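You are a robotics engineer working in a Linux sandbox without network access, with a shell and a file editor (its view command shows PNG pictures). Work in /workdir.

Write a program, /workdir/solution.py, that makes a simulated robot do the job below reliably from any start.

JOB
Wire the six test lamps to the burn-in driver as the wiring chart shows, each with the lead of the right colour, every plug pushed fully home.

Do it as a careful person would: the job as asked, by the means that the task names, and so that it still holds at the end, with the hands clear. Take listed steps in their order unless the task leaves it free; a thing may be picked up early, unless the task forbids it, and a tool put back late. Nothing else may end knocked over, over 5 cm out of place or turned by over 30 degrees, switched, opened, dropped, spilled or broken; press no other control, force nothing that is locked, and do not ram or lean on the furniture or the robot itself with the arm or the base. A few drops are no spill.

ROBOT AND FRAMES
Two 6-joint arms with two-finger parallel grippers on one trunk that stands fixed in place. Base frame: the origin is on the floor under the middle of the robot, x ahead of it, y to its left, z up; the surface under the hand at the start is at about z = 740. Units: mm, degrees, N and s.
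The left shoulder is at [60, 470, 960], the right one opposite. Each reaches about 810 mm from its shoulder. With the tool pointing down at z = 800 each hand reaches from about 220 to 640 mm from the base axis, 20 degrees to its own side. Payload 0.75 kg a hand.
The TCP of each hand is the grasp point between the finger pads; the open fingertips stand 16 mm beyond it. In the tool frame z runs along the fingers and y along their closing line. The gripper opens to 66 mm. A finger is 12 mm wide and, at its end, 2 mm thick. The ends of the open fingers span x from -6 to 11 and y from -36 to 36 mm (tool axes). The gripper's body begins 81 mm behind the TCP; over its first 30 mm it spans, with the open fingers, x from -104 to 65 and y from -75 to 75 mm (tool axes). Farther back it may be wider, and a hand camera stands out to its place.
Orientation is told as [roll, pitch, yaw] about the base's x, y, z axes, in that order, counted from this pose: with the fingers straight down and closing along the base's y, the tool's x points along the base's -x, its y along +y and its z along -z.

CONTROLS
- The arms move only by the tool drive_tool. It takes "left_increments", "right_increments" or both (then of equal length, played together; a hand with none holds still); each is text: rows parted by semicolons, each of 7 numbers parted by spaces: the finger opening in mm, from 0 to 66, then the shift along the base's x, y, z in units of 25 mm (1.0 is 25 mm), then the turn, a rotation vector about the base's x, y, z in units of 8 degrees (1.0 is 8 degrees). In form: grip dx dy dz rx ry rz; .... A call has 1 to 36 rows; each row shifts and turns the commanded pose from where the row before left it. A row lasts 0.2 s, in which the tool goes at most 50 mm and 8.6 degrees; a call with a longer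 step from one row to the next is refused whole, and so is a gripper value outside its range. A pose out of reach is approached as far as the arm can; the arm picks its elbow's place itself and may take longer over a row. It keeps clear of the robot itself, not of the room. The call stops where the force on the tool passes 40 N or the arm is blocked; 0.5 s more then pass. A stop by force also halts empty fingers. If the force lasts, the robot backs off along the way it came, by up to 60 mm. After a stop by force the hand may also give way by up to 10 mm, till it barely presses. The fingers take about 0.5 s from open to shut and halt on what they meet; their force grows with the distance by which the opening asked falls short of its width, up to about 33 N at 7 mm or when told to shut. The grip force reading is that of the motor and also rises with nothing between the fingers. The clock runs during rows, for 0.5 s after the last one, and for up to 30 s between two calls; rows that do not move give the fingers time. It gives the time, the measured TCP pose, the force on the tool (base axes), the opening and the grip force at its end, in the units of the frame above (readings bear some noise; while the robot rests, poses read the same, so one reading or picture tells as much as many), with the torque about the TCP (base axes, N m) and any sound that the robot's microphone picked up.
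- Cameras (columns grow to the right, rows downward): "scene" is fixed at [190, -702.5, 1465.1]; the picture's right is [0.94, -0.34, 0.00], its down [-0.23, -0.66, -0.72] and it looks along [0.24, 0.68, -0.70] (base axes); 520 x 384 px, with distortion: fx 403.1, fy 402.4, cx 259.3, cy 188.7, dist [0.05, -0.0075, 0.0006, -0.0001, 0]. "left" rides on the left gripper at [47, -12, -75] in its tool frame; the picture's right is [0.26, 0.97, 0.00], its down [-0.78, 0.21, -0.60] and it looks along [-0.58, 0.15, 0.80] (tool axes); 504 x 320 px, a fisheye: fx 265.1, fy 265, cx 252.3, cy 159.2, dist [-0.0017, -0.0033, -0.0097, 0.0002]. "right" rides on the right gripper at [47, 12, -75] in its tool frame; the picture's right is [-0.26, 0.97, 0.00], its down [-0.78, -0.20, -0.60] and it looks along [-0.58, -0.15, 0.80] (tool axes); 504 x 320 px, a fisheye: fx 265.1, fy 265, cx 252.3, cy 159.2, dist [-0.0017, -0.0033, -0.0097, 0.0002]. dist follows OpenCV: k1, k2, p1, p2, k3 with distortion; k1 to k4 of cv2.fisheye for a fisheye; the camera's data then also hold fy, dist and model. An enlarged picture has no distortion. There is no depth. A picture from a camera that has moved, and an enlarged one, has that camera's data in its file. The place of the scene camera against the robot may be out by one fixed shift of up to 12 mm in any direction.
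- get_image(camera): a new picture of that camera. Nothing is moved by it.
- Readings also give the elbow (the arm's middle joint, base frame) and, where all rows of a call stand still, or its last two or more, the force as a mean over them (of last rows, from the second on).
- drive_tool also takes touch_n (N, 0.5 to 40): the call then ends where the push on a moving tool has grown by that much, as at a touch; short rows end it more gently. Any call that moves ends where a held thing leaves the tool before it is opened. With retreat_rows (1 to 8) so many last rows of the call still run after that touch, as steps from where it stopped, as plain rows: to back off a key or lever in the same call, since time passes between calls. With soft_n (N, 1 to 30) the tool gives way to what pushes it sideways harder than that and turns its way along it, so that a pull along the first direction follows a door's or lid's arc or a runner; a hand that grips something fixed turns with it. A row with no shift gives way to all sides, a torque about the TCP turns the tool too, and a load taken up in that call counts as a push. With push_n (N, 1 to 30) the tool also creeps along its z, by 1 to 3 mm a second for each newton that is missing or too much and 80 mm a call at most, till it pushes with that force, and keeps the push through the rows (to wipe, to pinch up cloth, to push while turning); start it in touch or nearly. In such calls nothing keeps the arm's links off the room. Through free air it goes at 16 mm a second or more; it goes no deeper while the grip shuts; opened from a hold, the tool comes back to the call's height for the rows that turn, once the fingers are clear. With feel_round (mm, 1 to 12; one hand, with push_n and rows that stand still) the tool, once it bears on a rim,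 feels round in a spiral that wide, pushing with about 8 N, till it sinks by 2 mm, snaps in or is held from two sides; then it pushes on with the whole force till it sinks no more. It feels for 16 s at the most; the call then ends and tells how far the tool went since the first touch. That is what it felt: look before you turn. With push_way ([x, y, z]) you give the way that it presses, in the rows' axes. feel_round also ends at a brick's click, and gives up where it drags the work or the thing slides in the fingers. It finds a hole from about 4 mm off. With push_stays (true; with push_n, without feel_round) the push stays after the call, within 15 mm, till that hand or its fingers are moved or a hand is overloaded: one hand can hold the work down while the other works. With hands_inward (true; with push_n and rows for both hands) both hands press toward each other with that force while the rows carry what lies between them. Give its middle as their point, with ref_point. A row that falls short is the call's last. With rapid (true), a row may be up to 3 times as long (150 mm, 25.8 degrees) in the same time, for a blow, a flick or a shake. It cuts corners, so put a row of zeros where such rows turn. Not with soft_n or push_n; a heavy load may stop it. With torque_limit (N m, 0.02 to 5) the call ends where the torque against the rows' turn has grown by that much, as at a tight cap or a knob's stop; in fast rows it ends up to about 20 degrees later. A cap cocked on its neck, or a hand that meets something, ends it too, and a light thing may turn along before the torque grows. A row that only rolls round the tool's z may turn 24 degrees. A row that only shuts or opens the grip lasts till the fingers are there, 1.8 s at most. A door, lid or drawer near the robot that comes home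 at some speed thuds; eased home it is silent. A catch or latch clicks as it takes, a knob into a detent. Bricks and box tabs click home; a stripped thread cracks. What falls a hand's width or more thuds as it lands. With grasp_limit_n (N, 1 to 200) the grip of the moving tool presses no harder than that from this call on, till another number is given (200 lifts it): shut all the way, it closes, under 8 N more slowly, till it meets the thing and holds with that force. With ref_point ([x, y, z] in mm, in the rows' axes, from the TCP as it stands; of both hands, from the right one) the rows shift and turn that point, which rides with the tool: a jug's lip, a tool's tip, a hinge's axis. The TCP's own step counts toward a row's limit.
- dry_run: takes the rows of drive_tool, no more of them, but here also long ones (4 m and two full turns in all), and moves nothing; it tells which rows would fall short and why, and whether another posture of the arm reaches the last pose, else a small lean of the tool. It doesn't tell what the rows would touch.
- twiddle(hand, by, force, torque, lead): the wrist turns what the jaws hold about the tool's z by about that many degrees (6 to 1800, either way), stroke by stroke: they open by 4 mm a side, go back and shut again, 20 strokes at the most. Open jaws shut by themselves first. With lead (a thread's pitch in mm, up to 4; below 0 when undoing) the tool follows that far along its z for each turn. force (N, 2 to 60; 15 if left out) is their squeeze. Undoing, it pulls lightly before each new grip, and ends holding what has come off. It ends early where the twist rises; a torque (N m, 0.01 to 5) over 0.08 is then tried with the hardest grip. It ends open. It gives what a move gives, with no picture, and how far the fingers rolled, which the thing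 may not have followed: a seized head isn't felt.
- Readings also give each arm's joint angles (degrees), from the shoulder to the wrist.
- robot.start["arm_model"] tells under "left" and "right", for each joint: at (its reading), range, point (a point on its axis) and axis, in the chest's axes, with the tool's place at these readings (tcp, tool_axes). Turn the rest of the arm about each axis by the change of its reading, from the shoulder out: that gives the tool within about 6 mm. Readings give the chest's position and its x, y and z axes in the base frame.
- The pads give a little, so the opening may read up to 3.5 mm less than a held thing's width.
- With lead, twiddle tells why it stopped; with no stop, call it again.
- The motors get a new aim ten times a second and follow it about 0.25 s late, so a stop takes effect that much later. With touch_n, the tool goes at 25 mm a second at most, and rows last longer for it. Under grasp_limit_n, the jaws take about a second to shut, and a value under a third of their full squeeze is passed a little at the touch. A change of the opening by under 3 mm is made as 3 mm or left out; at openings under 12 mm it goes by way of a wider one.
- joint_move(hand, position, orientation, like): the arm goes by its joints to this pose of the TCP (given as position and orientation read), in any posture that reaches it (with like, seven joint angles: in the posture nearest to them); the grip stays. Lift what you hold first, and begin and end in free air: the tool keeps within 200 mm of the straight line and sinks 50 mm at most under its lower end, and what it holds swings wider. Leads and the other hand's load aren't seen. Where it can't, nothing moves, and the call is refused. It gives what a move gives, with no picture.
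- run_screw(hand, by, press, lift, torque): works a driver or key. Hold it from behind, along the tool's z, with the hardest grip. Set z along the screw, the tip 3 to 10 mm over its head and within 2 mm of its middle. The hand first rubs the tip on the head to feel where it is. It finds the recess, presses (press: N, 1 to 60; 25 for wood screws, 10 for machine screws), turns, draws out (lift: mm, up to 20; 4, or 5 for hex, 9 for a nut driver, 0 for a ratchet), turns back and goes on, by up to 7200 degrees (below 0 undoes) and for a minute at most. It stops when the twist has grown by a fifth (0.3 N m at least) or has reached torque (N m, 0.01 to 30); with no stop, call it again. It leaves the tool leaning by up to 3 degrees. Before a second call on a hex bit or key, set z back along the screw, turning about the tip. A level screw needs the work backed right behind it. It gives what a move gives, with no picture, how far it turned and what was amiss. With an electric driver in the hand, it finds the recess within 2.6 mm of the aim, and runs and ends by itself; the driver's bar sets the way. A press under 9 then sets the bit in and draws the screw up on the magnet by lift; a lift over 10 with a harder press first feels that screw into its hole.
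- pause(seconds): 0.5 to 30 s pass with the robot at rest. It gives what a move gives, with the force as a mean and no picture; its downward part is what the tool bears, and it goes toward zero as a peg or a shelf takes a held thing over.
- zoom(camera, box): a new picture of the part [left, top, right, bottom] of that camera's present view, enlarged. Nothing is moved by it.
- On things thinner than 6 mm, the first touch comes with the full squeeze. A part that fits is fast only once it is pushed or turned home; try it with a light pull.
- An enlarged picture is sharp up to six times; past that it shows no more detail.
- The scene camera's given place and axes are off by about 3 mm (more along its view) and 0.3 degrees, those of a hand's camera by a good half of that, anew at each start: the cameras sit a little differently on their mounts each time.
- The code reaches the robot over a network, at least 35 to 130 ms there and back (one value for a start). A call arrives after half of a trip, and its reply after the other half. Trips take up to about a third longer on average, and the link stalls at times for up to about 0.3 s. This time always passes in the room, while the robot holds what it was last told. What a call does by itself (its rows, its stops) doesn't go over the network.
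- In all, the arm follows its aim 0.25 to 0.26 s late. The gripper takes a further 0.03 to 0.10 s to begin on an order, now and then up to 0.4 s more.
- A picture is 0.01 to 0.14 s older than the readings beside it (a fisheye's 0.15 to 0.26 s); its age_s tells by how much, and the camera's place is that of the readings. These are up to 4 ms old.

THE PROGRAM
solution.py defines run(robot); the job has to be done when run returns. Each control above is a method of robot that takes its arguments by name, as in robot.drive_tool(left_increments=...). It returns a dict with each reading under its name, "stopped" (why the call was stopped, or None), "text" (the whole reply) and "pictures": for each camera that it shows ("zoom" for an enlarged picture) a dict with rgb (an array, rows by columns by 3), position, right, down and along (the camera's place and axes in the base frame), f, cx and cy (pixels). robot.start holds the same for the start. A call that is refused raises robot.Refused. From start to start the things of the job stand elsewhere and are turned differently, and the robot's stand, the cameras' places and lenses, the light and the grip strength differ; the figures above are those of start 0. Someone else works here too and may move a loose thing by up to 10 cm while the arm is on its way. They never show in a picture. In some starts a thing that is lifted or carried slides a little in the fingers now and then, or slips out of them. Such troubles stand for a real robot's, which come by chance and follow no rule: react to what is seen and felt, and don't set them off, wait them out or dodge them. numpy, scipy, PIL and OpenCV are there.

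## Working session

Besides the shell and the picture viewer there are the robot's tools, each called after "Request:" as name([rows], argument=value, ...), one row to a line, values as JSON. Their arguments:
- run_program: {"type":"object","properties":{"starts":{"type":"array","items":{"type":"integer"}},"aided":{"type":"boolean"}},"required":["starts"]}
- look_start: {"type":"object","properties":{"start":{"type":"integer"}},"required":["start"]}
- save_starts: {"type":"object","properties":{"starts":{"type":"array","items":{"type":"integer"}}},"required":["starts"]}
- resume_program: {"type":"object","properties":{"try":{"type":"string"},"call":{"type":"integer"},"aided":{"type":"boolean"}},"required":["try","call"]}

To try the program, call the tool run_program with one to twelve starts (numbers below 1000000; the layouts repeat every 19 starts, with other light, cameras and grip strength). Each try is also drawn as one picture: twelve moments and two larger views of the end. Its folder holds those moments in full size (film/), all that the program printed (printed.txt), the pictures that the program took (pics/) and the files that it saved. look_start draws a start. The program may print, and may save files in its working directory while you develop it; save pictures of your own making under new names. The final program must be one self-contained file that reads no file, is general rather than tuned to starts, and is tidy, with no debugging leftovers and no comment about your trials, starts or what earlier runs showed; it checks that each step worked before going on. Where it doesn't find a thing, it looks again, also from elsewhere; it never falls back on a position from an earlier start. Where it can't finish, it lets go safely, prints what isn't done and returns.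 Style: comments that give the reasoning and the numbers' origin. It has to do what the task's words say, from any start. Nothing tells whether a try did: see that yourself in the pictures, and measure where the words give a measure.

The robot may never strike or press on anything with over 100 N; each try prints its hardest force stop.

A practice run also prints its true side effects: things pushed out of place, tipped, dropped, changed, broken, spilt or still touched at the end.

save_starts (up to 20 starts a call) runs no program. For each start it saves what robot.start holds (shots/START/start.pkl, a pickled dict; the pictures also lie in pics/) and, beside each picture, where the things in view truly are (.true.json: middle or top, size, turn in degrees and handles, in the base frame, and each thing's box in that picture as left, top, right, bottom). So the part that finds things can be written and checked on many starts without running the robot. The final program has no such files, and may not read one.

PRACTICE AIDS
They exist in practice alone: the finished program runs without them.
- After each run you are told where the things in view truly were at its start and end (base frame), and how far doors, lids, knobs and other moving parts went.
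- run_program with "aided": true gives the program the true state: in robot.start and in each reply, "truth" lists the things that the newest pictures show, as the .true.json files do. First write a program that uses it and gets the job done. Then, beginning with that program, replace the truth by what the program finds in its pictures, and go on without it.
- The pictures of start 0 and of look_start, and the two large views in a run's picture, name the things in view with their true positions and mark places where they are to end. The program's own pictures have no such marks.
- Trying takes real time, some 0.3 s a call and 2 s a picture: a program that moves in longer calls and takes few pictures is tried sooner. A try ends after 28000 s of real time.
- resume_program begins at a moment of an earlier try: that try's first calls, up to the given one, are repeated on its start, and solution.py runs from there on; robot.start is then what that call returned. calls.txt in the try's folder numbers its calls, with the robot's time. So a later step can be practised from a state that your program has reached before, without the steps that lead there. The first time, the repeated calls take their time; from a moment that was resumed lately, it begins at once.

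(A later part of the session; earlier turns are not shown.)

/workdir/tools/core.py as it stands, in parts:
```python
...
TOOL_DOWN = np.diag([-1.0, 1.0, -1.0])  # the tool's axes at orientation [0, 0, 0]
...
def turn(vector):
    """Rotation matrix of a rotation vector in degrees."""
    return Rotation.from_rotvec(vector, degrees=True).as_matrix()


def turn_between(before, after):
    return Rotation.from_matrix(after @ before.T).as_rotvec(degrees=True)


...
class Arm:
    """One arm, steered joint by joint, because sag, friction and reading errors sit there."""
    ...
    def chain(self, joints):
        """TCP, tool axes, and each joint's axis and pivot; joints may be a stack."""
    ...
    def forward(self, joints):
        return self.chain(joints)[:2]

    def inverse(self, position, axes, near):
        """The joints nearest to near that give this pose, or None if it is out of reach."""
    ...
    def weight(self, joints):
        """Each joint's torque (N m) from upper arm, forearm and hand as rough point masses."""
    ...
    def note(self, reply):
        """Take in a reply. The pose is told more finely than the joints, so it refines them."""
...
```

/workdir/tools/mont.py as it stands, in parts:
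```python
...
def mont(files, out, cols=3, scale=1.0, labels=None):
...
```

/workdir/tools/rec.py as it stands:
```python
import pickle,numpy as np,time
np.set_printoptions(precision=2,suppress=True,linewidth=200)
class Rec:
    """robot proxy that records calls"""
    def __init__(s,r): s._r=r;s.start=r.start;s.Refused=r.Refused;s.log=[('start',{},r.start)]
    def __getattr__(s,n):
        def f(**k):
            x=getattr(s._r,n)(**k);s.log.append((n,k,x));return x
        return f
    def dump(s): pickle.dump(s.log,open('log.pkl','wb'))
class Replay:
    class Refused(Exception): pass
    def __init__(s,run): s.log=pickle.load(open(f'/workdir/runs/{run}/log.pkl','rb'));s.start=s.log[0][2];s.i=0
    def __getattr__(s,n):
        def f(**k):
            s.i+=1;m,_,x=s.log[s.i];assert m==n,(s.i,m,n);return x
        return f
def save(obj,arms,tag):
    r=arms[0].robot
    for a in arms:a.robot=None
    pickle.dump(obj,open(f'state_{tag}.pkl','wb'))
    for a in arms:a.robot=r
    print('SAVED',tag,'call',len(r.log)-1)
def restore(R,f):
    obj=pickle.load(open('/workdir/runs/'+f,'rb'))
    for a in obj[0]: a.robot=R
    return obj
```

```bash
cd /workdir && ls runs/022_start0 runs/022_start0/film runs/022_start4; ls runs/022_start4/pics | head -40; cat runs/022_start0/printed.txt; echo; cat runs/022_start1/printed.txt; cat tools/mont.py; cat tmp/art.txt
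```

```text
runs/022_start0:
calls.txt
film
film.png
log.pkl
pics
printed.txt
solution.py
state_h1.pkl
state_h2.pkl
state_s.pkl
state_z.pkl

runs/022_start0/film:
00_0s.png
01_24s.png
02_45s.png
03_69s.png
04_90s.png
05_117s.png
06_140s.png
07_175s.png
08_206s.png
09_255s.png
10_301s.png
11_356s.png

runs/022_start4:
calls.txt
film
film.png
log.pkl
pics
printed.txt
solution.py
000_left.json
000_left.png
000_right.json
000_right.png
000_scene.json
000_scene.png
005_left.json
005_left.png
007_left.json
007_left.png
009_left.json
009_left.png
012_left.json
012_left.png
014_left.json
014_left.png
017_left.json
017_left.png
019_left.json
019_left.png
022_left.json
022_left.png
024_left.json
024_left.png
026_left.json
026_left.png
029_left.json
029_left.png
[526.     0.33 733.48] [90.35 39.91 40.21 39.95 40.2  40.13 89.89 79.87 79.94] {'C': 4.3, 'A': 3.0, '1': 2.5, 'B': 2.5, '2': 1.9, '4': 0.9, '5': 0.7, '3': 0.2, '6': 0.2, 'D': 0.1}
[532.88   0.51 742.35] [80.68 79.81 90.08 40.19 40.2  40.14 40.23 40.38 90.6  80.37] {'F': 2.9, '6': 2.5, '2': 2.0, 'E': 1.9, 'D': 1.6, '5': 1.6, '3': 1.0, '1': 0.8, 'C': 0.7, '4': 0.3, 'B': 0.1}
{'red': ('1', 'B'), 'yellow': ('2', 'C'), 'blue': ('3', 'A'), 'green': ('5', 'F'), 'white': ('4', 'E'), 'black': ('6', 'D')}
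SAVED s call 56

 blue 3 [472.  -9. 749.] 0.0 1.8 35 16 down [-0.2  0.3  1.8]SAVED h1 call 65
   F7 r16 [-6.9  0.   0.3] 23    F18 r28 [-3.8  0.1  0.5] 31    F10 r16 [-3.2 -0.   0.6] 28    F22 r28 [-0.   0.   0.3] 29 SNAP
 blue A [468.  44. 740.] -2.0 0.7 25 0 down [-0.5  1.4  1.9]SAVED h2 call 85
   F7 r0 [-5.6  0.2 -1.2] 19    F18 r12 [ 0.3  0.1 -0.5] 20    F10 r0 [ 1.1  0.4 -0.4] 27 SNAP
 red 1 [440.  90. 740.] -26.0 0.5 20 24 down [0.4 1.3 0.3]   F7 r24 [-5.5 -0.3  0. ] 24    F18 r36 [0.9 0.2 0.3] 26 SNAP
 red B [482. 145. 740.] -24.0 0.0 20 0 down [ 0.3 -1.7  0.8]   F7 r0 [-5.6  0.4 -0.2] 16    F18 r12 [ 0.2  0.2 -0.5] 16    F10 r0 [ 0.7 -0.1 -0.5] 33 the left arm stopped: stopped in row 3 (left hand): the force on the tool passed its limit at 40 N (the readings are from after the stop); the commanded pose is now the measured one

 yellow C [438. 188. 740.] 14.0 0.1 25 0 down [ 0.7 -1.5  6. ]   F7 r0 [-6.2  0.5  0.8] 24    F18 r12 [-1.  -0.3  1. ] 21    F10 r0 [-0.9 -0.5  0.7] 32    F22 r12 [ 6.   0.1 -0.9] 28 SNAP
 yellow 2 [424. 257. 740.] 12.0 0.9 25 24 down [-2.7  0.1  1.3]   F7 r24 [-6.2 -0.5 -1.6] 28    F18 r36 [ 2.3  0.3 -0.5] 30 SNAP
 green 5 [487. -98. 749.] 0.0 0.3 30 8 down [2.3 3.  0.8]   F7 r8 [-4.3  0.3 -0.7] 15    F18 r20 [ 0.8  0.6 -0.5] 11 SNAP
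 green F [ 484. -159.  749.] 0.0 0.1 15 0 down [1.8 0.8 2. ]   F7 r0 [-6.5  0.1 -0.8] 11    F18 r12 [-0.8 -0.   0.3] 7 SNAP
 white E [ 392. -311.  749.] 10.0 0.5 10 0 down [2.2 0.9 2.1]   F7 r0 [-7.3 -0.1  0.5] 21    F18 r12 [-1.4 -0.2 -1.6] 7    F10 r0 [-1.2 -0.5 -1.1] 35 the right arm stopped: stopped in row 3 (right hand): the force on the tool passed its limit at 40 N (the readings are from after the stop); the commanded pose is now the measured one

 white 4 [ 405. -372.  749.] 10.0 inf 10 0 down [ 1.1 -0.2 11.1]the fingers closed to 0.0 mm on the white plug

 black D [ 403. -232.  749.] 16.0 0.3 10 0 down [ 2.5  0.3 10.8]the fingers closed to 0.0 mm on the black plug

 black 6 [ 403. -231.  749.] 16.0 0.5 15 8 down [2.6 1.8 8.7]   F7 r8 [-4.3  1.1  1.7] 20 the right arm stopped: stopped in row 4 (right hand): the held thing left the tool; the commanded pose is now the measured one
SAVED z call 259

[536.88  -0.02 741.52] [90.74 40.07 40.22 40.17 40.4  39.71 89.77 79.92 79.94] {'C': 3.0, 'A': 2.4, 'B': 2.0, '3': 1.8, '4': 1.0, '2': 1.0, '5': 0.8, '6': 0.6, '1': 0.2, 'D': 0.1}
[536.97  -1.55 737.76] [79.23 79.64 89.91 39.89 39.9  39.85 40.02 40.24 90.35 80.17] {'5': 3.7, 'D': 3.4, '4': 3.3, '6': 3.1, 'E': 2.9, '3': 1.5, '2': 0.7, 'F': 0.5, 'C': 0.5, '1': 0.2, 'B': 0.1}
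{'red': ('1', 'B'), 'yellow': ('2', 'C'), 'blue': ('3', 'A'), 'green': ('5', 'F'), 'white': ('4', 'E'), 'black': ('6', 'D')}
SAVED s call 54

 blue 3 [478. -27. 745.] -22.0 inf 10 24 down [0.6 0.9 2.7]SAVED h1 call 63
   F7 r24 [-4.9  0.7  0.5] 4    F18 r36 [1.9 0.4 0.4] 23 SNAP
 blue A [502.  42. 749.] -14.0 0.9 25 0 down [ 1.1 -0.   0.7]SAVED h2 call 81
   F7 r0 [-5.7 -0.5 -0.8] 18    F18 r12 [ 1.6 -0.2 -0.4] 24 SNAP
 red 1 [429.  82. 749.] 18.0 inf 10 0 down [0.7 0.6 1.3]   F7 r0 [-6.  -0.5  0.3] 38 the left arm stopped: stopped in row 1 (left hand): the force on the tool passed its limit at 40 N (the readings are from after the stop); the commanded pose is now the measured one

 red B [410. 141. 749.] 22.0 0.0 20 0 down [ 3.6 -3.8  9.8]the left arm stopped: stopped in row 6 (left hand): the held thing left the tool; the commanded pose is now the measured one

 yellow C [392. 200. 749.] -36.0 0.5 10 16 down [-1.6 -0.6  2.3]   F7 r16 [-5.8 -0.4  0.1] 22    F18 r28 [ 0.8 -0.3  0.4] 19 SNAP
 yellow 2 [439. 254. 749.] 28.0 0.9 25 24 down [ 0.6 -1.2  1.6]   F7 r24 [-5.7 -1.2  0.2] 23    F18 r36 [ 1.8 -1.   0.2] 28 SNAP
 green 5 [ 460. -118.  745.] -2.0 0.2 25 8 down [1.9 3.2 0.5]   F7 r8 [-5.5  0.8 -0.7] 10    F18 r20 [ 1.4  0.9 -0.3] 17 SNAP
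 green F [ 459. -180.  745.] 2.0 inf 10 0 down [2.8 2.3 2.3]   F7 r0 [-6.   0.2 -0.6] 15    F18 r12 [1.8 0.3 1.2] 9 SNAP
 white E [ 479. -333.  745.] 6.0 0.3 10 0 down [ 1.7 -0.8  2.2]   F7 r0 [-5.3  0.3  0.7] 19    F18 r12 [2.1 0.5 0.7] 9 SNAP
 white 4 [ 485. -393.  745.] 8.0 0.7 10 24the right arm stopped: stopped in row 4 (right hand): the force on the tool passed its limit at 44 N (the readings are from after the stop); the commanded pose is now the measured one

 black D [ 434. -217.  745.] 18.0 0.2 15 0 down [ 4.1  0.3 10.1]the fingers closed to 0.0 mm on the black plug

 black 6 [ 436. -217.  745.] 18.0 0.3 15 8 down [2.1 0.2 6.9]   F7 r8 [-4.5  1.2  1.6] 20    F18 r20 [2.1 1.2 1.8] 16    F10 r8 [2.7 1.2 1. ] 34 SNAPSAVED z call 242
import sys, cv2, numpy as np
def mont(files, out, cols=3, scale=1.0, labels=None):
    ims=[cv2.imread(f) if isinstance(f,str) else f for f in files]
    ims=[cv2.resize(i,None,fx=scale,fy=scale,interpolation=cv2.INTER_CUBIC if scale>1 else cv2.INTER_AREA) for i in ims]
    h=max(i.shape[0] for i in ims); w=max(i.shape[1] for i in ims)
    rows=(len(ims)+cols-1)//cols
    M=np.zeros((rows*h,cols*w,3),np.uint8)
    for k,i in enumerate(ims):
        r,c=divmod(k,cols); M[r*h:r*h+i.shape[0],c*w:c*w+i.shape[1]]=i
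        if labels: cv2.putText(M,str(labels[k]),(c*w+3,r*h+14),0,0.45,(0,255,255),1,cv2.LINE_AA)
    cv2.imwrite(out,M)
if __name__=="__main__":
    mont(sys.argv[4:],sys.argv[1],int(sys.argv[2]),float(sys.argv[3]),labels=[f[-22:] for f in sys.argv[4:]])
"123456": """
        ........... ........... ........... ........... ........... ...........
        ........... ........... ........... ........... ........... ...........
        ........... ........... ........... ........... ........... ...........
        .....*#+... ...+*#*+... ...+##*+... ....*###-.. ..######+.. ...+*##+...
        ...+###+... ..+#####+.. ..*#####+.. ...-####+.. ..######+.. ..+#####*..
        ..-####+... ..###*###.. ..###*##*.. ...+####+.. ..##*+++-.. ..*##+###..
        ..-*###+... .-##*.*##-. .-##+.###.. ...*####+.. ..##+...... ..##*.*##..
        ....+##*... .-##*.*##-. ..--..###.. ..-##*##+.. ..###*#+... ..##*..--..
        ....+##*... ..++-.###.. ....-###+.. ..+##+##+.. ..######+.. .-##*-+-...
        ....+##*... .....+##*.. ....-###-.. ..*#*-##+.. ..##*+##*.. .-######+..
        ....+##*... .....###-.. ....-###*.. ..##--##+.. ..--..###.. .-#######..
        ....+##*... ....*##+... ......###.. .-##--##+.. ......###.. .-##*-###-.
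        ....+##*... ...+##*.... .-##+.###.. .+##+*##*.. .-##+.###.. .-##*.*##-.
        ....+##*... ..-##*..... .-##+.###.. .+#######-. .+##+.###.. .-##*.*##-.
        ....+##*... ..*##*---.. .-##*+##*.. .+#######-. .-##*+##*.. ..###+###..
        ....+##*... ..#######-. ..######+.. .....+##+.. ..######+.. ..*#####*..
        ....+##*... .-#######-. ..-####*... .....-##+.. ..-####*... ...*###*...
        .....--.... ..-------.. ....--..... ......--... ....--..... .....-.....""",
    "ABCDEF": """
        ..-+++++... .-+++++-... ....++-.... .-+++++-... ..++++++-.. ..-++++++..
        ..+#####-.. .+######*.. ..-#####-.. .*######+.. ..######*.. ..*######..
        ..+#####+.. .+#######-. ..#######.. .*#######-. ..######*.. ..*######..
        ..*#####+.. .+##*-###+. .-###*###+. .*###+###+. ..####**-.. ..*###**+..
        ..*##*##*.. .+##*.###+. .+##*.*##+. .*##*.###+. ..###+..... ..*##*.....
        ..###*##*.. .+##*.###+. .+##*.*##+. .*##*.###+. ..###+..... ..*##*.....
        ..###+##*.. .+###+###-. .+##*.*##+. .*##*.###+. ..###*--... ..*###**+..
        ..###-###.. .+######+.. .+##*...... .*##*.###+. ..######+.. ..*#####*..
        .-###.###.. .+######*.. .+##*...... .*##*.###+. ..######+.. ..*#####*..
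        .-###.###.. .+##*-###+. .+##*.---.. .*##*.###+. ..######+.. ..*##*++-..
        .-##*.###-. .+##*.*##+. .+##*.*##+. .*##*.###+. ..###+..... ..*##*.....
        .+###+###-. .+##*.*##*. .+##*.*##+. .*##*.###+. ..###+..... ..*##*.....
        .+#######+. .+##*.*##+. .+##*.*##+. .*##*.*##+. ..###+..... ..*##*.....
        .*#######+. .+##*-###+. .+###-###+. .*##*-###+. ..###*++-.. ..*##*.....
        .*##+-*##+. .+#######-. .-#######-. .*#######-. ..#######.. ..*##*.....
        .*##+.+##*. .+######*.. ..+#####*.. .*######*.. ..#######.. ..*##*.....
        .***-.-**+. .-####*+... ...-***+... .+####*+... ..*###*#*.. ..+**+.....
        ........... ........... ........... ........... ........... ...........""",
    
```

View /workdir/runs/022_start0/film.png

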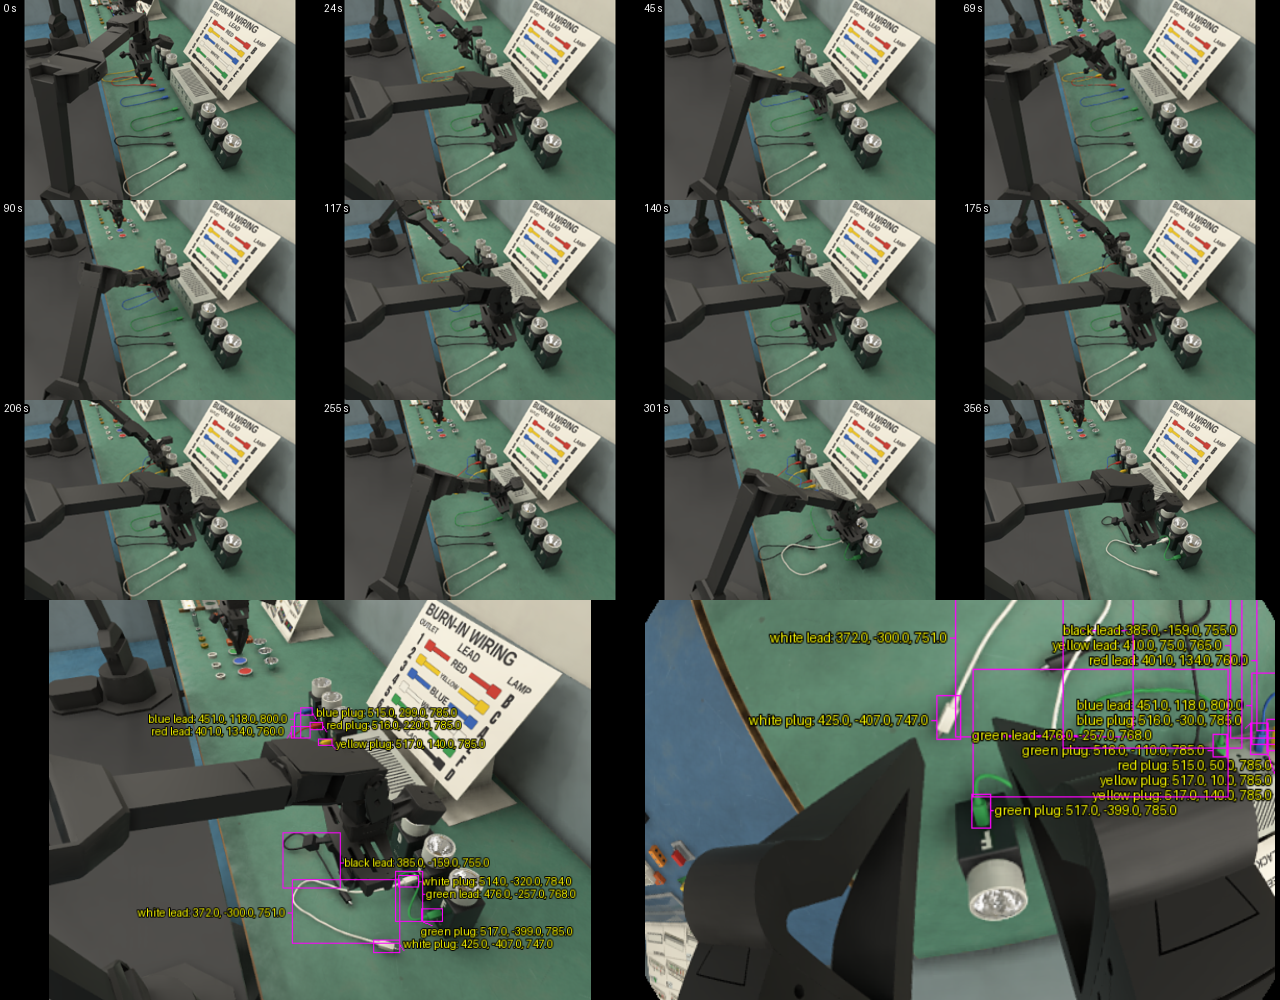

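```bash
cd /workdir && python3 - <<'E'
import sys; sys.path.insert(0,'tools')
from rec import *
for run in ('022_start0',):
    L=Replay(run).log
    for i,(n,k,x) in enumerate(L):
        if i<205: continue
        h='right'
        print(i,n,list(k)[:1],x.get('time_s'),x.get(h+'_position'),x.get(h+'_orientation'),x.get(h+'_gripper_width'),x.get(h+'_contact_force'),x.get('stopped') and 'STOP',list(x.get('pictures',{})))
E
ls runs/022_start0/pics | tail -30
```

```text
205 get_image ['camera'] None None None None None None ['right']
206 drive_tool ['right_increments'] 287.0 [378.2, -317.1, 779.7] [-1.2, -9.0, 12.7] 25.8 [-10.3, -5.1, 5.5] None []
207 drive_tool ['right_increments'] 288.2 [381.6, -315.5, 760.7] [-0.9, -10.0, 12.8] 25.8 [1.1, 0.7, 10.2] None []
208 drive_tool ['right_increments'] 289.7 [382.0, -315.5, 760.3] [-0.8, -10.2, 12.3] 12.3 [3.8, 3.0, 10.3] None []
209 drive_tool ['right_increments'] 292.3 [467.2, -322.2, 796.5] [-1.5, -9.6, 2.9] 12.3 [-3.2, -1.2, 4.4] None []
210 zoom ['camera'] None None None None None None ['zoom']
211 drive_tool ['right_increments'] 293.7 [491.1, -319.8, 797.6] [-1.6, -9.5, 2.8] 12.3 [-15.2, -6.0, 1.7] None []
212 drive_tool ['right_increments'] 294.9 [501.8, -319.0, 797.9] [-1.6, -9.5, 2.8] 12.3 [-16.0, -6.2, 1.6] None []
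213 drive_tool ['right_increments'] 296.2 [505.1, -319.7, 798.3] [-1.6, -8.9, 2.6] 12.3 [-23.2, -7.9, 3.6] None []
214 drive_tool ['right_increments'] 297.2 [506.0, -319.8, 798.5] [-1.5, -9.0, 3.0] 12.3 [-20.5, -4.8, 1.6] None []
215 drive_tool ['right_increments'] 299.0 [510.4, -321.9, 794.9] [10.6, -10.5, 0.9] 12.3 [2.4, 4.4, -4.7] None []
216 drive_tool ['right_increments'] 300.9 [512.0, -320.1, 796.7] [-1.4, -9.6, 2.9] 12.3 [-33.5, -9.6, 1.4] None []
217 drive_tool ['right_increments'] 301.9 [514.4, -320.3, 797.0] [-0.9, -10.0, 2.9] 12.3 [1.3, 0.1, -1.8] STOP []
218 drive_tool ['right_increments'] 302.7 [513.9, -320.5, 798.1] [-1.3, -10.2, 3.3] 12.3 [24.1, 8.9, -15.3] None []
219 drive_tool ['right_increments'] 304.0 [514.1, -320.3, 805.7] [-1.3, -10.4, 3.3] 24.3 [16.9, 6.1, -5.5] None []
220 drive_tool ['right_increments'] 305.4 [505.8, -320.2, 857.9] [-1.7, -10.9, 3.6] 24.3 [14.0, 4.7, -5.5] None []
221 drive_tool ['right_increments'] 307.3 [419.7, -361.7, 862.8] [-1.1, 9.6, 2.0] 66.0 [15.6, 5.3, -5.2] None []
222 get_image ['camera'] None None None None None None ['right']
223 drive_tool ['right_increments'] 309.5 [380.1, -378.2, 825.0] [-1.5, -9.4, 13.2] 50.1 [14.0, 4.6, -3.7] None []
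224 get_image ['camera'] None None None None None None ['right']
225 drive_tool ['right_increments'] 311.3 [390.4, -376.6, 791.3] [-1.3, -10.3, 12.6] 26.1 [-10.9, -2.8, 4.5] None []
226 drive_tool ['right_increments'] 312.8 [393.0, -375.8, 769.6] [-1.0, -10.4, 12.7] 26.1 [-11.7, -2.5, 5.6] None []
227 drive_tool ['right_increments'] 314.2 [394.3, -374.6, 771.5] [-1.1, -10.8, 12.9] 0.0 [-11.9, -1.1, 9.0] None []
228 drive_tool ['right_increments'] 315.0 [394.0, -375.3, 773.2] [-1.2, -10.7, 13.0] 0.0 [1.8, 1.5, -9.4] None []
229 drive_tool ['right_increments'] 316.3 [394.3, -376.8, 774.1] [-1.6, -10.7, 13.0] 24.0 [4.8, 1.3, -6.9] None []
230 drive_tool ['right_increments'] 317.7 [386.0, -377.9, 823.4] [-1.8, -11.0, 13.4] 24.0 [9.9, 2.3, -7.0] None []
231 drive_tool ['right_increments'] 319.9 [420.2, -243.1, 867.1] [-1.1, 8.8, 1.9] 66.0 [-15.0, -9.7, -0.8] None []
232 get_image ['camera'] None None None None None None ['right']
233 drive_tool ['right_increments'] 322.2 [382.5, -243.9, 824.2] [-1.5, -9.9, 18.3] 50.1 [12.3, 10.4, -5.0] None []
234 get_image ['camera'] None None None None None None ['right']
235 drive_tool ['right_increments'] 324.0 [394.7, -239.0, 791.3] [-1.3, -10.5, 18.6] 26.1 [-10.2, -7.4, 4.6] None []
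236 drive_tool ['right_increments'] 325.5 [394.5, -238.4, 769.1] [-1.2, -10.4, 18.5] 26.1 [-9.2, -8.3, 6.0] None []
237 drive_tool ['right_increments'] 326.9 [396.5, -235.9, 771.1] [-0.6, -11.0, 18.2] 0.0 [-5.9, -4.7, 8.1] None []
238 drive_tool ['right_increments'] 327.7 [396.7, -236.0, 771.0] [-0.7, -11.0, 18.4] 0.0 [2.9, 2.0, -4.1] None []
239 drive_tool ['right_increments'] 329.0 [396.8, -235.5, 771.3] [-0.6, -11.1, 18.3] 24.0 [0.2, 1.0, -6.5] None []
240 drive_tool ['right_increments'] 330.4 [389.4, -239.9, 820.2] [-0.9, -11.6, 18.0] 24.0 [12.5, 7.8, -7.9] None []
241 drive_tool ['right_increments'] 332.7 [422.3, -213.6, 863.3] [-1.0, 9.3, 2.1] 65.7 [-17.2, -10.4, -1.6] None []
242 get_image ['camera'] None None None None None None ['right']
243 drive_tool ['right_increments'] 335.0 [382.0, -240.2, 821.7] [-1.5, -14.9, 18.8] 49.8 [11.6, 9.9, -4.5] None []
244 get_image ['camera'] None None None None None None ['right']
245 drive_tool ['right_increments'] 336.8 [398.5, -236.2, 788.0] [-1.1, -15.5, 18.5] 25.8 [-9.5, -8.2, 5.3] None []
246 drive_tool ['right_increments'] 338.2 [398.9, -233.8, 767.3] [-0.9, -15.7, 18.7] 25.8 [-3.9, -4.0, 5.9] None []
247 drive_tool ['right_increments'] 339.7 [398.9, -233.8, 767.0] [-1.1, -15.8, 18.7] 12.0 [-8.8, -9.2, 5.3] None []
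248 drive_tool ['right_increments'] 342.4 [473.4, -155.5, 808.5] [6.4, -15.5, 0.7] 12.0 [-1.1, -1.9, 4.4] None []
249 zoom ['camera'] None None None None None None ['zoom']
250 drive_tool ['right_increments'] 343.8 [497.6, -153.7, 808.0] [6.4, -15.3, 0.7] 12.0 [-15.5, -11.5, 1.4] None []
251 drive_tool ['right_increments'] 345.0 [506.8, -153.2, 807.2] [6.3, -15.3, 0.7] 12.0 [-16.2, -11.8, 1.7] None []
252 drive_tool ['right_increments'] 346.4 [512.1, -152.0, 805.9] [6.3, -15.1, 0.8] 11.7 [-20.2, -14.1, 4.4] None []
253 drive_tool ['right_increments'] 347.5 [514.2, -152.0, 805.6] [6.4, -15.3, 0.8] 11.7 [-18.5, -6.6, 4.5] None []
254 drive_tool ['right_increments'] 349.2 [519.9, -153.0, 809.2] [14.6, -16.3, -2.4] 0.0 [-8.3, -6.7, -0.7] STOP []
255 drive_tool ['right_increments'] 350.0 [520.2, -151.9, 809.7] [15.4, -16.0, -2.8] 0.0 [1.7, 3.7, -5.0] None []
256 drive_tool ['right_increments'] 351.2 [520.6, -152.2, 809.8] [15.3, -16.2, -2.3] 23.4 [7.7, 6.3, -4.7] None []
257 drive_tool ['right_increments'] 352.7 [513.5, -162.3, 856.4] [16.6, -17.3, -2.9] 24.0 [15.4, 10.8, -5.0] None []
258 drive_tool ['left_increments'] 353.7 [513.3, -162.5, 856.3] [16.5, -17.2, -2.9] 24.0 [14.7, 9.1, -5.5] None []
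259 drive_tool ['right_increments'] 356.4 [352.6, -390.9, 965.6] [0.7, -0.6, 2.1] 24.0 [13.4, 4.0, 0.9] None []
201_right.json
201_right.png
207_zoom.json
207_zoom.png
218_right.json
218_right.png
220_right.json
220_right.png
226_zoom.json
226_zoom.png
236_right.json
236_right.png
239_right.json
239_right.png
244_zoom.json
244_zoom.png
257_right.json
257_right.png
259_right.json
259_right.png
268_right.json
268_right.png
270_right.json
270_right.png
278_right.json
278_right.png
281_right.json
281_right.png
286_zoom.json
286_zoom.png
```

```bash
cd /workdir && cat > tools/an6.py <<'E'
import sys; sys.path.insert(0,'/workdir/tools')
from core import *
from rec import *
def series(run,hand):
    R=Replay(run);a=Arm(R,hand);out=[];cmd=None
    for i,(n,k,x) in enumerate(R.log[1:],1):
        if n=='joint_move' and k['hand']==hand:
            cmd=[np.array(k['position']),Rotation.from_euler('xyz',k['orientation'],degrees=True).as_matrix()@TOOL_DOWN]
        elif n=='drive_tool' and hand+'_increments' in k:
            for r in k[hand+'_increments'].split(';'):
                v=np.array(r.split(),float);cmd=[cmd[0]+25*v[1:4],turn(8*v[4:])@cmd[1]]
        else: continue
        a.note(x)
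        if x['stopped']: cmd=list(a.forward(a.read_joints))
        q=a.read_joints;qc=a.inverse(*cmd,q)
        tcp,T,H,P=a.chain(q);f=np.array(x[hand+'_contact_force']);m=np.array(x[hand+'_moment'])
        tau=np.sum(H*(np.cross((tcp-P)/1000,f)+m),1)
        out.append((i,bool(x['stopped']),q,qc,tau,a.weight(q),f))
    return a,out
if __name__=='__main__':
  for run in('022_start0','022_start1'):
    for hand in('left','right'):
        a,o=series(run,hand)
        st=[k for k,r in enumerate(o) if r[1]];n=st[0] if st else len(o)
        D=np.array([r[3]-r[2] for r in o]);tau=np.array([r[4] for r in o]);W=np.array([r[5] for r in o])
        print(run,hand,n,len(o));res=[]
        for j in range(6):
            A=np.c_[-tau[:,j],-W[:,j],np.ones(len(o))];c=np.linalg.lstsq(A[:n],D[:n,j],rcond=1e-6)[0];r=D[:,j]-A@c;res.append(r)
            print('  j',j,'K %.2f sag %.3f c %.2f'%(1/c[0],c[1],c[2]),'rms %.3f'%r[:n].std(),'W %.1f'%W[:,j].mean())
        res=np.array(res).T
        for k in list(range(n-2,min(n+4,len(o))))+[len(o)-8,len(o)-1]:
            print('   ',o[k][0],o[k][1],res[k],a.forward(o[k][3]-res[k])[0]-a.forward(o[k][3])[0],turn_between(a.forward(o[k][3])[1],a.forward(o[k][3]-res[k])[1]))
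E
python3 tools/an6.py
```

```text
022_start0 left 54 90
  j 0 K 3.26 sag 0.000 c -0.12 rms 0.256 W 0.0
  j 1 K 2.72 sag -0.174 c -2.35 rms 0.763 W 11.3
  j 2 K 8.76 sag -0.129 c -0.81 rms 0.214 W 4.4
  j 3 K 2.38 sag 0.673 c 0.04 rms 0.439 W 0.1
  j 4 K -141.25 sag 1.142 c 0.02 rms 0.450 W 0.3
  j 5 K -0.78 sag -269.740 c 0.12 rms 0.461 W -0.0
    125 False [ 0.04 -1.78  0.13 -0.33 -1.63 -0.09] [ -7.29   3.7  -18.59] [1.24 3.05 0.33]
    126 False [-0.31  0.93 -0.17 -0.4  -0.17 -0.23] [-1.3  -3.36  7.33] [-0.66 -0.34  0.17]
    127 True [-0.29  2.03  0.63  0.1   0.27 -0.03] [ 7.28 -7.99 22.43] [-1.58 -2.46 -0.39]
    128 False [-0.2   0.75  0.93  0.06 -0.73 -0.22] [ 3.9  -3.78 11.35] [-0.47 -0.92  0.17]
    129 False [-0.33  0.39  1.01  0.45 -0.99 -0.68] [ 2.98 -3.51  8.42] [-0.06 -0.67  0.3 ]
    130 False [ 0.21 -1.    0.97  0.02 -0.62 -0.34] [ 2.93  0.97 -4.09] [0.31 0.46 0.68]
    161 False [-0.17  0.34  0.38  0.83 -0.73 -1.07] [ 0.49 -1.02  5.01] [ 0.06 -0.14  0.38]
    258 False [-0.37  0.94  2.59 -0.1  -2.65 -1.04] [ 3.46 -3.39 17.81] [-0.34 -0.81  0.68]
022_start0 right 74 109
  j 0 K 3.98 sag 0.000 c -0.19 rms 0.321 W 0.0
  j 1 K 4.50 sag -0.101 c -2.45 rms 0.861 W 10.6
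  j 2 K 13.09 sag 0.557 c 2.64 rms 0.572 W 4.3
  j 3 K 2.64 sag 0.275 c -0.11 rms 0.502 W 0.1
  j 4 K 25.80 sag 0.395 c -0.00 rms 0.492 W 0.2
  j 5 K 1.06 sag 141.641 c -0.04 rms 0.533 W 0.0
    215 False [-0.65 -2.43 -0.3   0.39 -1.75 -0.7 ] [-15.03   2.28 -23.71] [-0.95  4.42  0.54]
    216 False [-0.07  0.38 -0.08 -0.39 -0.63  0.09] [-2.11  0.67  2.29] [ 0.12  0.4  -0.12]
    217 True [ 0.16  1.39 -0.35  0.14  0.04  0.06] [ 2.08 -1.05  9.99] [ 0.25 -1.05 -0.01]
    218 False [-0.16 -0.29 -0.32  0.75 -0.25 -0.79] [-3.19 -1.64 -4.01] [-0.71  0.61 -0.18]
    219 False [-0.27 -0.07 -0.18  0.73 -1.01 -0.68] [-4.45 -1.24 -1.95] [-0.89  0.96 -0.04]
    220 False [ 0.02 -0.01  0.32  0.55 -0.73 -0.74] [ 0.14 -1.87  1.22] [-0.48  0.21 -0.53]
    251 False [-0.41  1.98  0.29  1.41 -0.79 -1.47] [ 3.25  2.95 20.2 ] [ 0.28 -1.75 -0.34]
    259 False [ 0.38  1.15  1.73 -0.87 -1.24  0.56] [ 4.26  2.   14.59] [ 1.2  -1.39 -0.11]
022_start1 left 37 80
  j 0 K 5.80 sag 0.000 c -0.15 rms 0.197 W 0.0
  j 1 K 4.62 sag -0.220 c -3.03 rms 0.772 W 11.5
  j 2 K 9.70 sag -0.014 c -0.32 rms 0.233 W 4.5
  j 3 K 6.37 sag 1.126 c 0.11 rms 0.339 W 0.1
  j 4 K 196.77 sag 0.571 c 0.07 rms 0.339 W 0.2
  j 5 K 0.98 sag -405.854 c -0.20 rms 0.383 W 0.0
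    101 False [-0.08  0.61 -0.29  0.21  0.4  -0.14] [ 1.18 -1.49  5.22] [-0.39 -0.65 -0.03]
    102 False [-0.53  0.34 -0.12 -0.74 -0.44  0.  ] [-6.34 -5.21  2.48] [-0.37  0.66 -0.39]
    103 True [-0.    0.89  0.97  0.05  0.    0.17] [ 4.56 -4.4  14.91] [-1.27 -1.34 -0.18]
    104 False [ 0.08 -1.95  0.67  0.03 -0.31  0.17] [ -1.56   3.04 -17.29] [ 1.18  1.1  -0.04]
    105 False [-0.05 -1.59  1.29  0.09 -0.25  0.11] [ 0.12 -0.39 -9.88] [ 0.48  0.32 -0.13]
    106 False [ 0.24 -2.08  1.43  0.14 -0.26  0.35] [  2.76   1.57 -14.11] [ 0.82  0.53 -0.07]
    146 False [ 0.04  0.73  0.13  0.27  0.72 -0.49] [ 3.93 -3.03 10.38] [-1.19 -1.08  0.26]
    241 False [ 0.36  0.53  1.62 -1.04 -0.84  0.2 ] [ 4.67 -2.94 10.66] [-1.29 -1.    0.5 ]
022_start1 right 76 104
  j 0 K 3.19 sag 0.000 c -0.16 rms 0.277 W 0.0
  j 1 K 4.53 sag -0.069 c -2.16 rms 0.826 W 10.8
  j 2 K 12.37 sag 0.644 c 3.11 rms 0.396 W 4.4
  j 3 K 3.93 sag 1.077 c -0.40 rms 0.527 W 0.0
  j 4 K 36.58 sag 0.873 c -0.11 rms 0.442 W 0.2
  j 5 K 1.82 sag -2327.165 c -0.09 rms 0.508 W 0.0
    206 False [-0.46 -0.51 -0.09  0.43 -0.25 -1.1 ] [-3.22  1.93 -4.33] [-0.25  0.86 -0.31]
    208 False [-0.17  0.41 -0.15  0.2  -0.69 -0.68] [-2.37  0.63  1.91] [-0.04  0.44 -0.32]
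    209 True [ 0.15  1.28 -0.67  0.39  0.31  0.07] [ 0.38 -1.81  6.96] [-0.12 -0.96  0.19]
    210 False [-0.05  0.41 -0.43  0.27 -0.09  0.16] [-2.21 -0.46  1.11] [-0.23  0.07  0.4 ]
    211 False [ 0.02  0.4  -0.44  0.43 -0.1   0.11] [-2.21 -1.26  0.99] [-0.33  0.08  0.41]
    212 False [ 0.24  0.44 -0.31  0.15  0.62  0.28] [ 1.31 -1.93  2.24] [-0.06 -0.78  0.11]
    234 False [-0.02  1.83 -0.27  1.71  1.14 -0.77] [ 7.54  0.78 17.41] [ 0.53 -2.91  0.17]
    242 False [-0.13  0.74  0.73  0.48  0.43 -0.12] [5.06 0.47 7.63] [ 0.06 -1.95  0.13]
```

```bash
cd /workdir && cat > /tmp/a.py <<'E'
import sys; sys.path.insert(0,'/workdir/tools')
from an6 import *
for run,hand,lo,hi in(('022_start0','right',196,260),('022_start1','left',94,150)):
    a,o=series(run,hand)
    for i,st,q,qc,tau,W,f in o:
        if lo<=i<=hi: print(i,'S' if st else ' ',qc-q,a.forward(qc)[0]-a.forward(q)[0],f)
L=Replay('022_start0').log
print(L[217][2]['text'])
print(L[218][2]['text'])
E
python3 /tmp/a.py
```

```text
196   [-0.52 -1.23  0.09  0.3  -0.6  -1.19] [ 5.15 -2.47  9.8 ] [-18.3  -2.1   5. ]
197   [-0.55 -1.97  0.08 -0.02 -1.21 -0.75] [ 9.27 -2.47 16.56] [-10.4  -0.3   3.5]
198   [-1.   -2.56 -0.3   0.47 -0.81 -0.48] [12.73 -7.27 23.15] [-6.   2.6 -3.2]
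199   [-0.28 -1.17  0.82 -0.17  0.12 -0.45] [-2.59 -2.64  5.29] [ 3.1 -0.5  7. ]
200   [-0.27 -1.14  0.74 -0.21  0.05 -0.32] [-1.89 -2.65  5.49] [-0.6  0.2  3.8]
201   [-0.27 -3.17  0.94 -0.54  0.16  0.28] [-0.06 -3.02 19.47] [14.   0.8 -6.5]
202   [-0.1  -1.08 -0.1  -0.21  0.42 -0.36] [ 1.53 -0.86  7.87] [-14.7  -6.5  -0.3]
204   [-0.07 -2.76  0.79 -0.06 -0.02 -0.39] [ 1.16 -0.   13.41] [12.6  6.1 -4.4]
206   [-0.28 -1.    0.05 -0.53 -0.54  0.27] [5.13 0.06 6.37] [-10.3  -5.1   5.5]
207   [-0.22 -0.7   0.92 -0.4  -0.01  0.34] [-3.39 -3.86  1.4 ] [ 1.1  0.7 10.2]
208   [-0.21 -0.76  0.85 -0.18  0.29 -0.36] [-3.8  -3.86  1.8 ] [ 3.8  3.  10.3]
209   [-0.1  -1.16  0.37 -0.09  0.08 -0.08] [ 0.66 -0.83  7.1 ] [-3.2 -1.2  4.4]
211   [-0.31 -1.32  0.1   0.1   0.07 -0.74] [ 3.26 -1.16 10.05] [-15.2  -6.    1.7]
212   [-0.39 -1.46  0.36  0.17 -0.13 -0.88] [ 2.7  -1.89 10.26] [-16.   -6.2   1.6]
213   [-0.39 -1.33  0.27 -0.04 -0.79 -0.92] [ 5.26 -1.39 10.09] [-23.2  -7.9   3.6]
214   [-0.61 -1.99  0.3  -0.65 -1.79 -0.2 ] [10.93 -2.46 16.25] [-20.5  -4.8   1.6]
215   [-1.3  -4.35  0.02  0.22 -1.84 -0.66] [20.07 -7.   38.12] [ 2.4  4.4 -4.7]
216   [-0.44 -2.02 -0.73 -0.8  -0.94  0.01] [14.43 -0.4  21.32] [-33.5  -9.6   1.4]
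217 S [0. 0. 0. 0. 0. 0.] [0. 0. 0.] [ 1.3  0.1 -1.8]
218   [-0.46 -2.4   0.42  0.6  -0.15 -0.83] [ 4.56 -0.97 18.06] [ 24.1   8.9 -15.3]
219   [-0.5  -1.47  0.48  0.6  -0.96 -0.8 ] [ 4.36 -1.17 10.46] [16.9  6.1 -5.5]
220   [-0.19 -1.58  0.71  0.5  -0.68 -0.74] [0.55 0.14 9.63] [14.   4.7 -5.5]
221   [-0.65 -1.22  0.83  0.36 -0.45 -1.02] [-0.71 -3.43  4.51] [15.6  5.3 -5.2]
223   [-0.32 -0.43  0.73  0.25 -1.57 -0.83] [ 1.22 -0.77  0.45] [14.   4.6 -3.7]
225   [-0.61  1.43 -0.77  0.8  -0.9  -0.91] [ 5.1  -0.85 -5.34] [-10.9  -2.8   4.5]
226   [-0.47  1.4  -0.63  0.41 -1.03 -0.89] [ 4.17 -0.95 -5.78] [-11.7  -2.5   5.6]
227   [-0.67  1.67 -0.57  0.78 -0.98 -1.24] [ 2.87 -2.15 -7.68] [-11.9  -1.1   9. ]
228   [-0.43 -0.43 -0.04  0.2  -1.02 -0.68] [ 5.5  -0.49  3.44] [ 1.8  1.5 -9.4]
229   [-0.4  -0.27 -0.04  1.23 -1.24 -1.62] [5.2  1.01 2.54] [ 4.8  1.3 -6.9]
230   [-0.15 -0.67  0.8   0.02 -0.88 -0.27] [-1.1  -0.97  1.28] [ 9.9  2.3 -7. ]
231   [-0.48  0.84 -0.32  0.78 -0.57 -0.86] [ 2.75  0.43 -5.07] [-15.   -9.7  -0.8]
233   [-0.15 -0.69  0.57  0.49 -1.36 -0.73] [1.42 1.7  2.93] [12.3 10.4 -5. ]
235   [-0.4   1.   -0.3   0.73 -1.44 -0.68] [ 3.7   1.59 -5.22] [-10.2  -7.4   4.6]
236   [-0.14  1.17 -0.36  0.83 -1.66 -0.85] [ 2.71  3.45 -6.16] [-9.2 -8.3  6. ]
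237   [-0.08  1.35 -0.22  0.25 -1.2  -0.57] [ 0.71  0.95 -8.16] [-5.9 -4.7  8.1]
238   [-0.19 -0.5  -0.15  0.55 -1.08 -0.51] [5.01 3.75 4.77] [ 2.9  2.  -4.1]
239   [-0.22 -0.46 -0.15  0.49 -0.99 -0.58] [4.91 3.25 4.47] [ 0.2  1.  -6.5]
240   [-0.18 -0.79  0.5   0.95 -0.65 -1.44] [-0.26  0.9   3.53] [12.5  7.8 -7.9]
241   [-0.56  0.4   0.1   0.73 -0.92 -0.56] [ 2.86 -0.52 -3.87] [-17.2 -10.4  -1.6]
243   [-0.32 -0.85  0.85  0.47 -1.65 -0.45] [1.15 0.53 3.23] [11.6  9.9 -4.5]
245   [-0.29  1.08 -0.49  0.61 -1.07 -0.56] [ 3.12  1.87 -5.04] [-9.5 -8.2  5.3]
246   [-0.2   1.36 -0.48  0.57 -0.93 -0.46] [ 1.41  1.23 -7.31] [-3.9 -4.   5.9]
247   [-0.32  1.3  -0.5   1.28 -0.91 -1.24] [ 1.41  1.23 -7.01] [-8.8 -9.2  5.3]
248   [-0.25  0.52  0.21  1.25 -1.28 -1.2 ] [ 0.54  1.41 -4.83] [-1.1 -1.9  4.4]
250   [-0.44  0.31 -0.09  0.93 -0.96 -1.16] [ 3.27  0.19 -1.67] [-15.5 -11.5   1.4]
251   [-0.57  0.37 -0.13  1.25 -1.03 -1.51] [ 3.81 -0.13 -2.05] [-16.2 -11.8   1.7]
252   [-0.72  0.25  0.06  1.27 -1.25 -1.58] [ 4.51 -1.31 -1.76] [-20.2 -14.1   4.4]
253   [-1.43 -0.3  -0.07  0.65 -1.87 -1.48] [12.73 -5.6   5.15] [-18.5  -6.6   4.5]
254 S [0. 0. 0. 0. 0. 0.] [0. 0. 0.] [-8.3 -6.7 -0.7]
255   [-0.29 -1.81  0.56 -0.45 -1.09 -0.34] [ 6.12 -0.81 15.96] [ 1.7  3.7 -5. ]
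256   [-0.24 -1.8   0.53 -0.49 -1.    0.26] [ 5.72 -0.51 15.86] [ 7.7  6.3 -4.7]
257   [-0.2  -1.51  0.8  -0.07  0.29 -0.12] [-1.31 -3.21  9.18] [15.4 10.8 -5. ]
259   [ 0.18 -0.63  2.03 -1.05 -1.12  0.46] [-5.98 -4.17 -6.7 ] [13.4  4.   0.9]
94   [-0.13 -0.19 -0.92 -0.28 -0.28 -0.11] [ 5.96 -4.17  6.22] [-14.1  14.9   4.2]
95   [-0.13 -0.09 -0.1   0.04 -0.18 -0.36] [ 1.71 -0.45  1.26] [ 0.4 -0.8  5.6]
96   [-0.14 -0.14 -0.11  0.09 -0.19 -0.3 ] [ 1.8  -0.75  1.75] [-11.6  11.6   5.1]
97   [-0.08 -0.16 -0.14 -0.03 -0.22 -0.02] [ 1.89 -0.78  2.46] [ 4.3 -5.3  5. ]
99   [-0.18 -0.14 -1.3   0.14  0.36 -0.41] [ 4.42 -2.59  8.36] [-23.7  23.9   2. ]
100   [-0.11 -0.48 -0.73  0.13  0.14 -0.27] [ 3.24 -2.26  8.98] [-25.   25.3   1.4]
101   [-0.15 -0.14 -1.32  0.15  0.39 -0.3 ] [ 3.87 -2.3   8.54] [-25.6  24.8   1.7]
102   [-1.21 -0.63 -1.27 -0.97 -0.46 -0.07] [16.96  5.92 14.44] [-31.3  22.1   1.9]
103 S [0. 0. 0. 0. 0. 0.] [0. 0. 0.] [-21.2  21.6  -0.8]
104   [-0.2  -2.69  0.28 -0.07 -0.28 -0.01] [ 6.29 -2.98 27.28] [ 3.1 -4.7 -8.4]
105   [-0.23 -2.54  0.72 -0.01 -0.24 -0.09] [ 4.69 -1.27 23.28] [-2.5  2.  -8.2]
106   [ 0.08 -2.72  1.08  0.06 -0.25  0.16] [ 0.17 -1.75 23.03] [ 3.8 -3.7 -7.3]
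107   [-0.14 -1.48  1.03  0.21 -0.62 -0.33] [-0.4   1.12  7.62] [ 15.8 -16.9  -2.7]
109   [-0.25  1.14  0.55  0.92 -0.71 -0.12] [ -3.64   3.33 -12.75] [ 3.4 -4.7  5.8]
111   [-0.52  1.63 -0.96  1.13 -0.31 -0.58] [  1.58   0.09 -10.48] [-9.7 11.4  4.6]
112   [-0.44  1.55 -0.86  1.26 -0.28 -0.66] [  0.29   0.41 -10.48] [-8.9  9.4  6.7]
113   [-0.38  1.53 -0.78  1.23 -0.34 -0.66] [ -0.21   0.21 -10.58] [-7.8  8.   6.5]
114 S [0. 0. 0. 0. 0. 0.] [0. 0. 0.] [-6.1  6.  -1.5]
115   [-0.18  0.65  0.25  0.23  0.04 -0.17] [-1.7   3.05 -6.86] [ 3.8 -5.1  4.7]
116   [-0.09  0.65  0.16  0.01  0.03 -0.05] [-1.3   2.35 -6.26] [ 2.5 -5.4  5. ]
117   [ 0.14 -1.68  0.53  0.35  0.17 -0.34] [-2.53 -0.08 10.48] [ 10.3 -10.6  -5.6]
118   [-0.01  0.69 -0.19 -0.35 -0.02 -0.61] [ 0.56  1.12 -4.6 ] [-16.    9.5  -0.4]
120   [ 0.67 -1.24  0.8  -1.85 -1.07  1.44] [ 0.42 -1.19  5.83] [12.9 -9.5 -5.4]
122   [ 0.8   1.07 -0.57 -2.58 -0.82  2.36] [ 2.38 -2.9  -5.13] [-10.5   8.3   4.5]
123   [ 0.71  1.29  0.34 -2.28 -0.92  2.39] [ -3.64   1.68 -10.04] [ 3.7 -3.3  5.8]
124   [ 0.69  1.26  0.31 -2.29 -0.86  2.48] [-3.44  1.78 -9.74] [1.9 0.6 6.8]
125   [ 0.09  0.88  0.05 -0.56 -0.28  0.08] [-1.45  1.68 -8.11] [ 3.9 -4.3  5.5]
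127   [-0.03  0.88 -1.23 -0.54  0.86 -0.18] [ 2.43 -0.36 -2.64] [-16.1  10.5   2.7]
128   [-0.06  0.68 -0.78 -0.39  0.36 -0.26] [ 2.03  0.25 -2.78] [-18.3  11.5   3.1]
129   [-0.18  0.83 -1.08 -0.49  0.37 -0.47] [ 3.92  0.64 -2.65] [-19.   10.6   3. ]
130   [-0.79  0.07 -0.74 -1.02 -0.87  0.16] [11.82  4.78  3.64] [-20.7   7.9   2.2]
131   [-2.24 -3.35 -0.42 -0.5  -1.58 -0.13] [27.78 13.61 35.78] [  6.4 -14.2 -11.6]
132   [ 0.04 -1.91  0.08 -0.82 -0.42  0.37] [ 5.53 -1.23 17.5 ] [14. -9. -8.]
133   [ 0.05 -1.77 -0.   -0.64  0.01  0.13] [ 4.03 -1.63 16.5 ] [16.5 -8.9 -7.2]
134   [ 0.03 -1.74  0.02 -1.56  0.65  1.  ] [ 1.09  1.25 14.05] [15.9 -8.8 -8.3]
135   [ 0.3   0.92 -0.36 -0.56  0.1   0.01] [-0.22 -0.31 -5.45] [-12.8   7.7   0.1]
137   [-0.07  1.09  0.25  0.38 -0.54 -0.21] [-3.13  1.56 -9.34] [ 3.6 -3.1  6.6]
139   [-0.19  1.03 -0.69  0.29 -0.3  -0.03] [ 1.75 -0.93 -5.43] [-10.9   8.2   5.1]
140   [-0.24  1.2  -0.7   0.43 -0.33 -0.19] [ 1.05 -0.25 -6.92] [-6.4  5.   6.9]
141   [-0.26  1.12 -0.69  0.86 -0.11 -0.76] [ 0.25  0.25 -6.62] [-3.6  2.6  5.1]
142   [ 0.03  0.35 -0.07 -0.13  0.14 -0.21] [-0.71  0.74 -3.48] [0.2 1.  5.4]
144   [ 0.02  0.28 -0.63 -0.07  0.5  -0.13] [ 0.96 -0.83  0.11] [-16.3  16.9   3.2]
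145   [-0.09  0.46 -0.9   0.12  0.54 -0.4 ] [ 2.08 -0.72 -0.35] [-17.2  16.    3.6]
146   [-0.23  0.39 -0.77  0.29  0.48 -0.55] [ 2.59  0.44 -0.37] [-19.4  18.    4. ]
147   [-1.3  -0.08 -0.71 -0.58 -0.28 -0.14] [14.27  7.68  6.03] [-19.6  12.    4.4]
148   [-2.95 -3.82  0.37  0.69 -1.33 -1.26] [32.09 17.81 43.66] [  8.2 -22.6 -13.6]
149   [-0.1  -2.07 -0.19 -0.54  0.27  0.05] [ 5.22 -3.19 23.9 ] [ 5.4 -4.4 -7.8]
150   [ 0.01 -2.07 -0.19 -1.58  0.25  1.09] [ 4.82 -3.29 23.6 ] [ 3.8 -5.2 -6.9]
time_s: 301.9
left_position: [358.4, 388.7, 979.5]
left_orientation: [0.1, -2.5, -1.6]
left_contact_force: [-0.9, 0.6, -0.2]
left_moment: [0.09, 0.02, -0.04]
left_gripper_width: 24.3
left_grip_force: 0.1
left_joint angles: [15.7, -8.6, 0.0, 115.3, -0.7, 70.9, 14.3]
left_elbow: [74.0, 466.3, 1266.1]
right_position: [514.4, -320.3, 797.0]
right_orientation: [-0.9, -10.0, 2.9]
right_contact_force: [1.3, 0.1, -1.8]
right_moment: [0.28, -0.43, 0.04]
right_gripper_width: 12.3
right_grip_force: 33.3
right_joint angles: [19.8, 32.5, 0.0, 96.1, -5.6, 42.2, 20.8]
right_elbow: [259.1, -398.0, 1181.1]
right joints allow a turn about the tool's z of: [150.0, -190.0]
chest position: [0.1, 0.1, 960.0]
chest axes: [[1.0, 0.0001, 0.0], [-0.0001, 1.0, -0.0001], [0.0, 0.0001, 1.0]]
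stops so far: 2, the hardest at 40 N
stopped in row 3 (right hand): the force on the tool passed its limit at 40 N (the readings are from after the stop); the commanded pose is now the measured one
time_s: 302.7
left_position: [358.4, 388.7, 979.5]
left_orientation: [0.1, -2.5, -1.6]
left_contact_force: [-0.9, -0.1, -1.3]
left_moment: [0.09, 0.03, -0.01]
left_gripper_width: 24.3
left_grip_force: 0.0
left_joint angles: [15.7, -8.6, 0.0, 115.3, -0.7, 70.9, 14.3]
left_elbow: [73.0, 466.1, 1266.1]
right_position: [513.9, -320.5, 798.1]
right_orientation: [-1.3, -10.2, 3.3]
right_contact_force: [24.1, 8.9, -15.3]
right_moment: [0.04, 0.26, 0.01]
right_gripper_width: 12.3
right_grip_force: 32.9
right_joint angles: [20.0, 32.3, 0.0, 96.3, -6.1, 42.2, 20.9]
right_elbow: [258.2, -398.1, 1181.8]
right joints allow a turn about the tool's z of: [150.0, -190.0]
chest position: [0.2, 0.1, 960.0]
chest axes: [[1.0, 0.0, -0.0003], [0.0, 1.0, 0.0], [0.0003, 0.0, 1.0]]
stops so far: 2, the hardest at 40 N
```

```bash
cd /workdir && cat > /tmp/a.py <<'E'
import sys; sys.path.insert(0,'/workdir/tools')
from core import *
from rec import *
from mont import mont
ims=[];lab=[]
for run in('022_start0','022_start1'):
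    arms,H,Zs=restore(None,run+'/state_z.pkl')
    for c,n,z,front,pitch,roll in Zs:
        ims.append(np.uint8(z.rgb[...,::-1]));lab.append(f'{c} {n} p{pitch} r{roll}')
print(ims[0].shape)
mont(ims[:20],'tmp/m.png',5,300/ims[0].shape[0],lab)
E
python3 /tmp/a.py
```

```text
(504, 504, 3)
```

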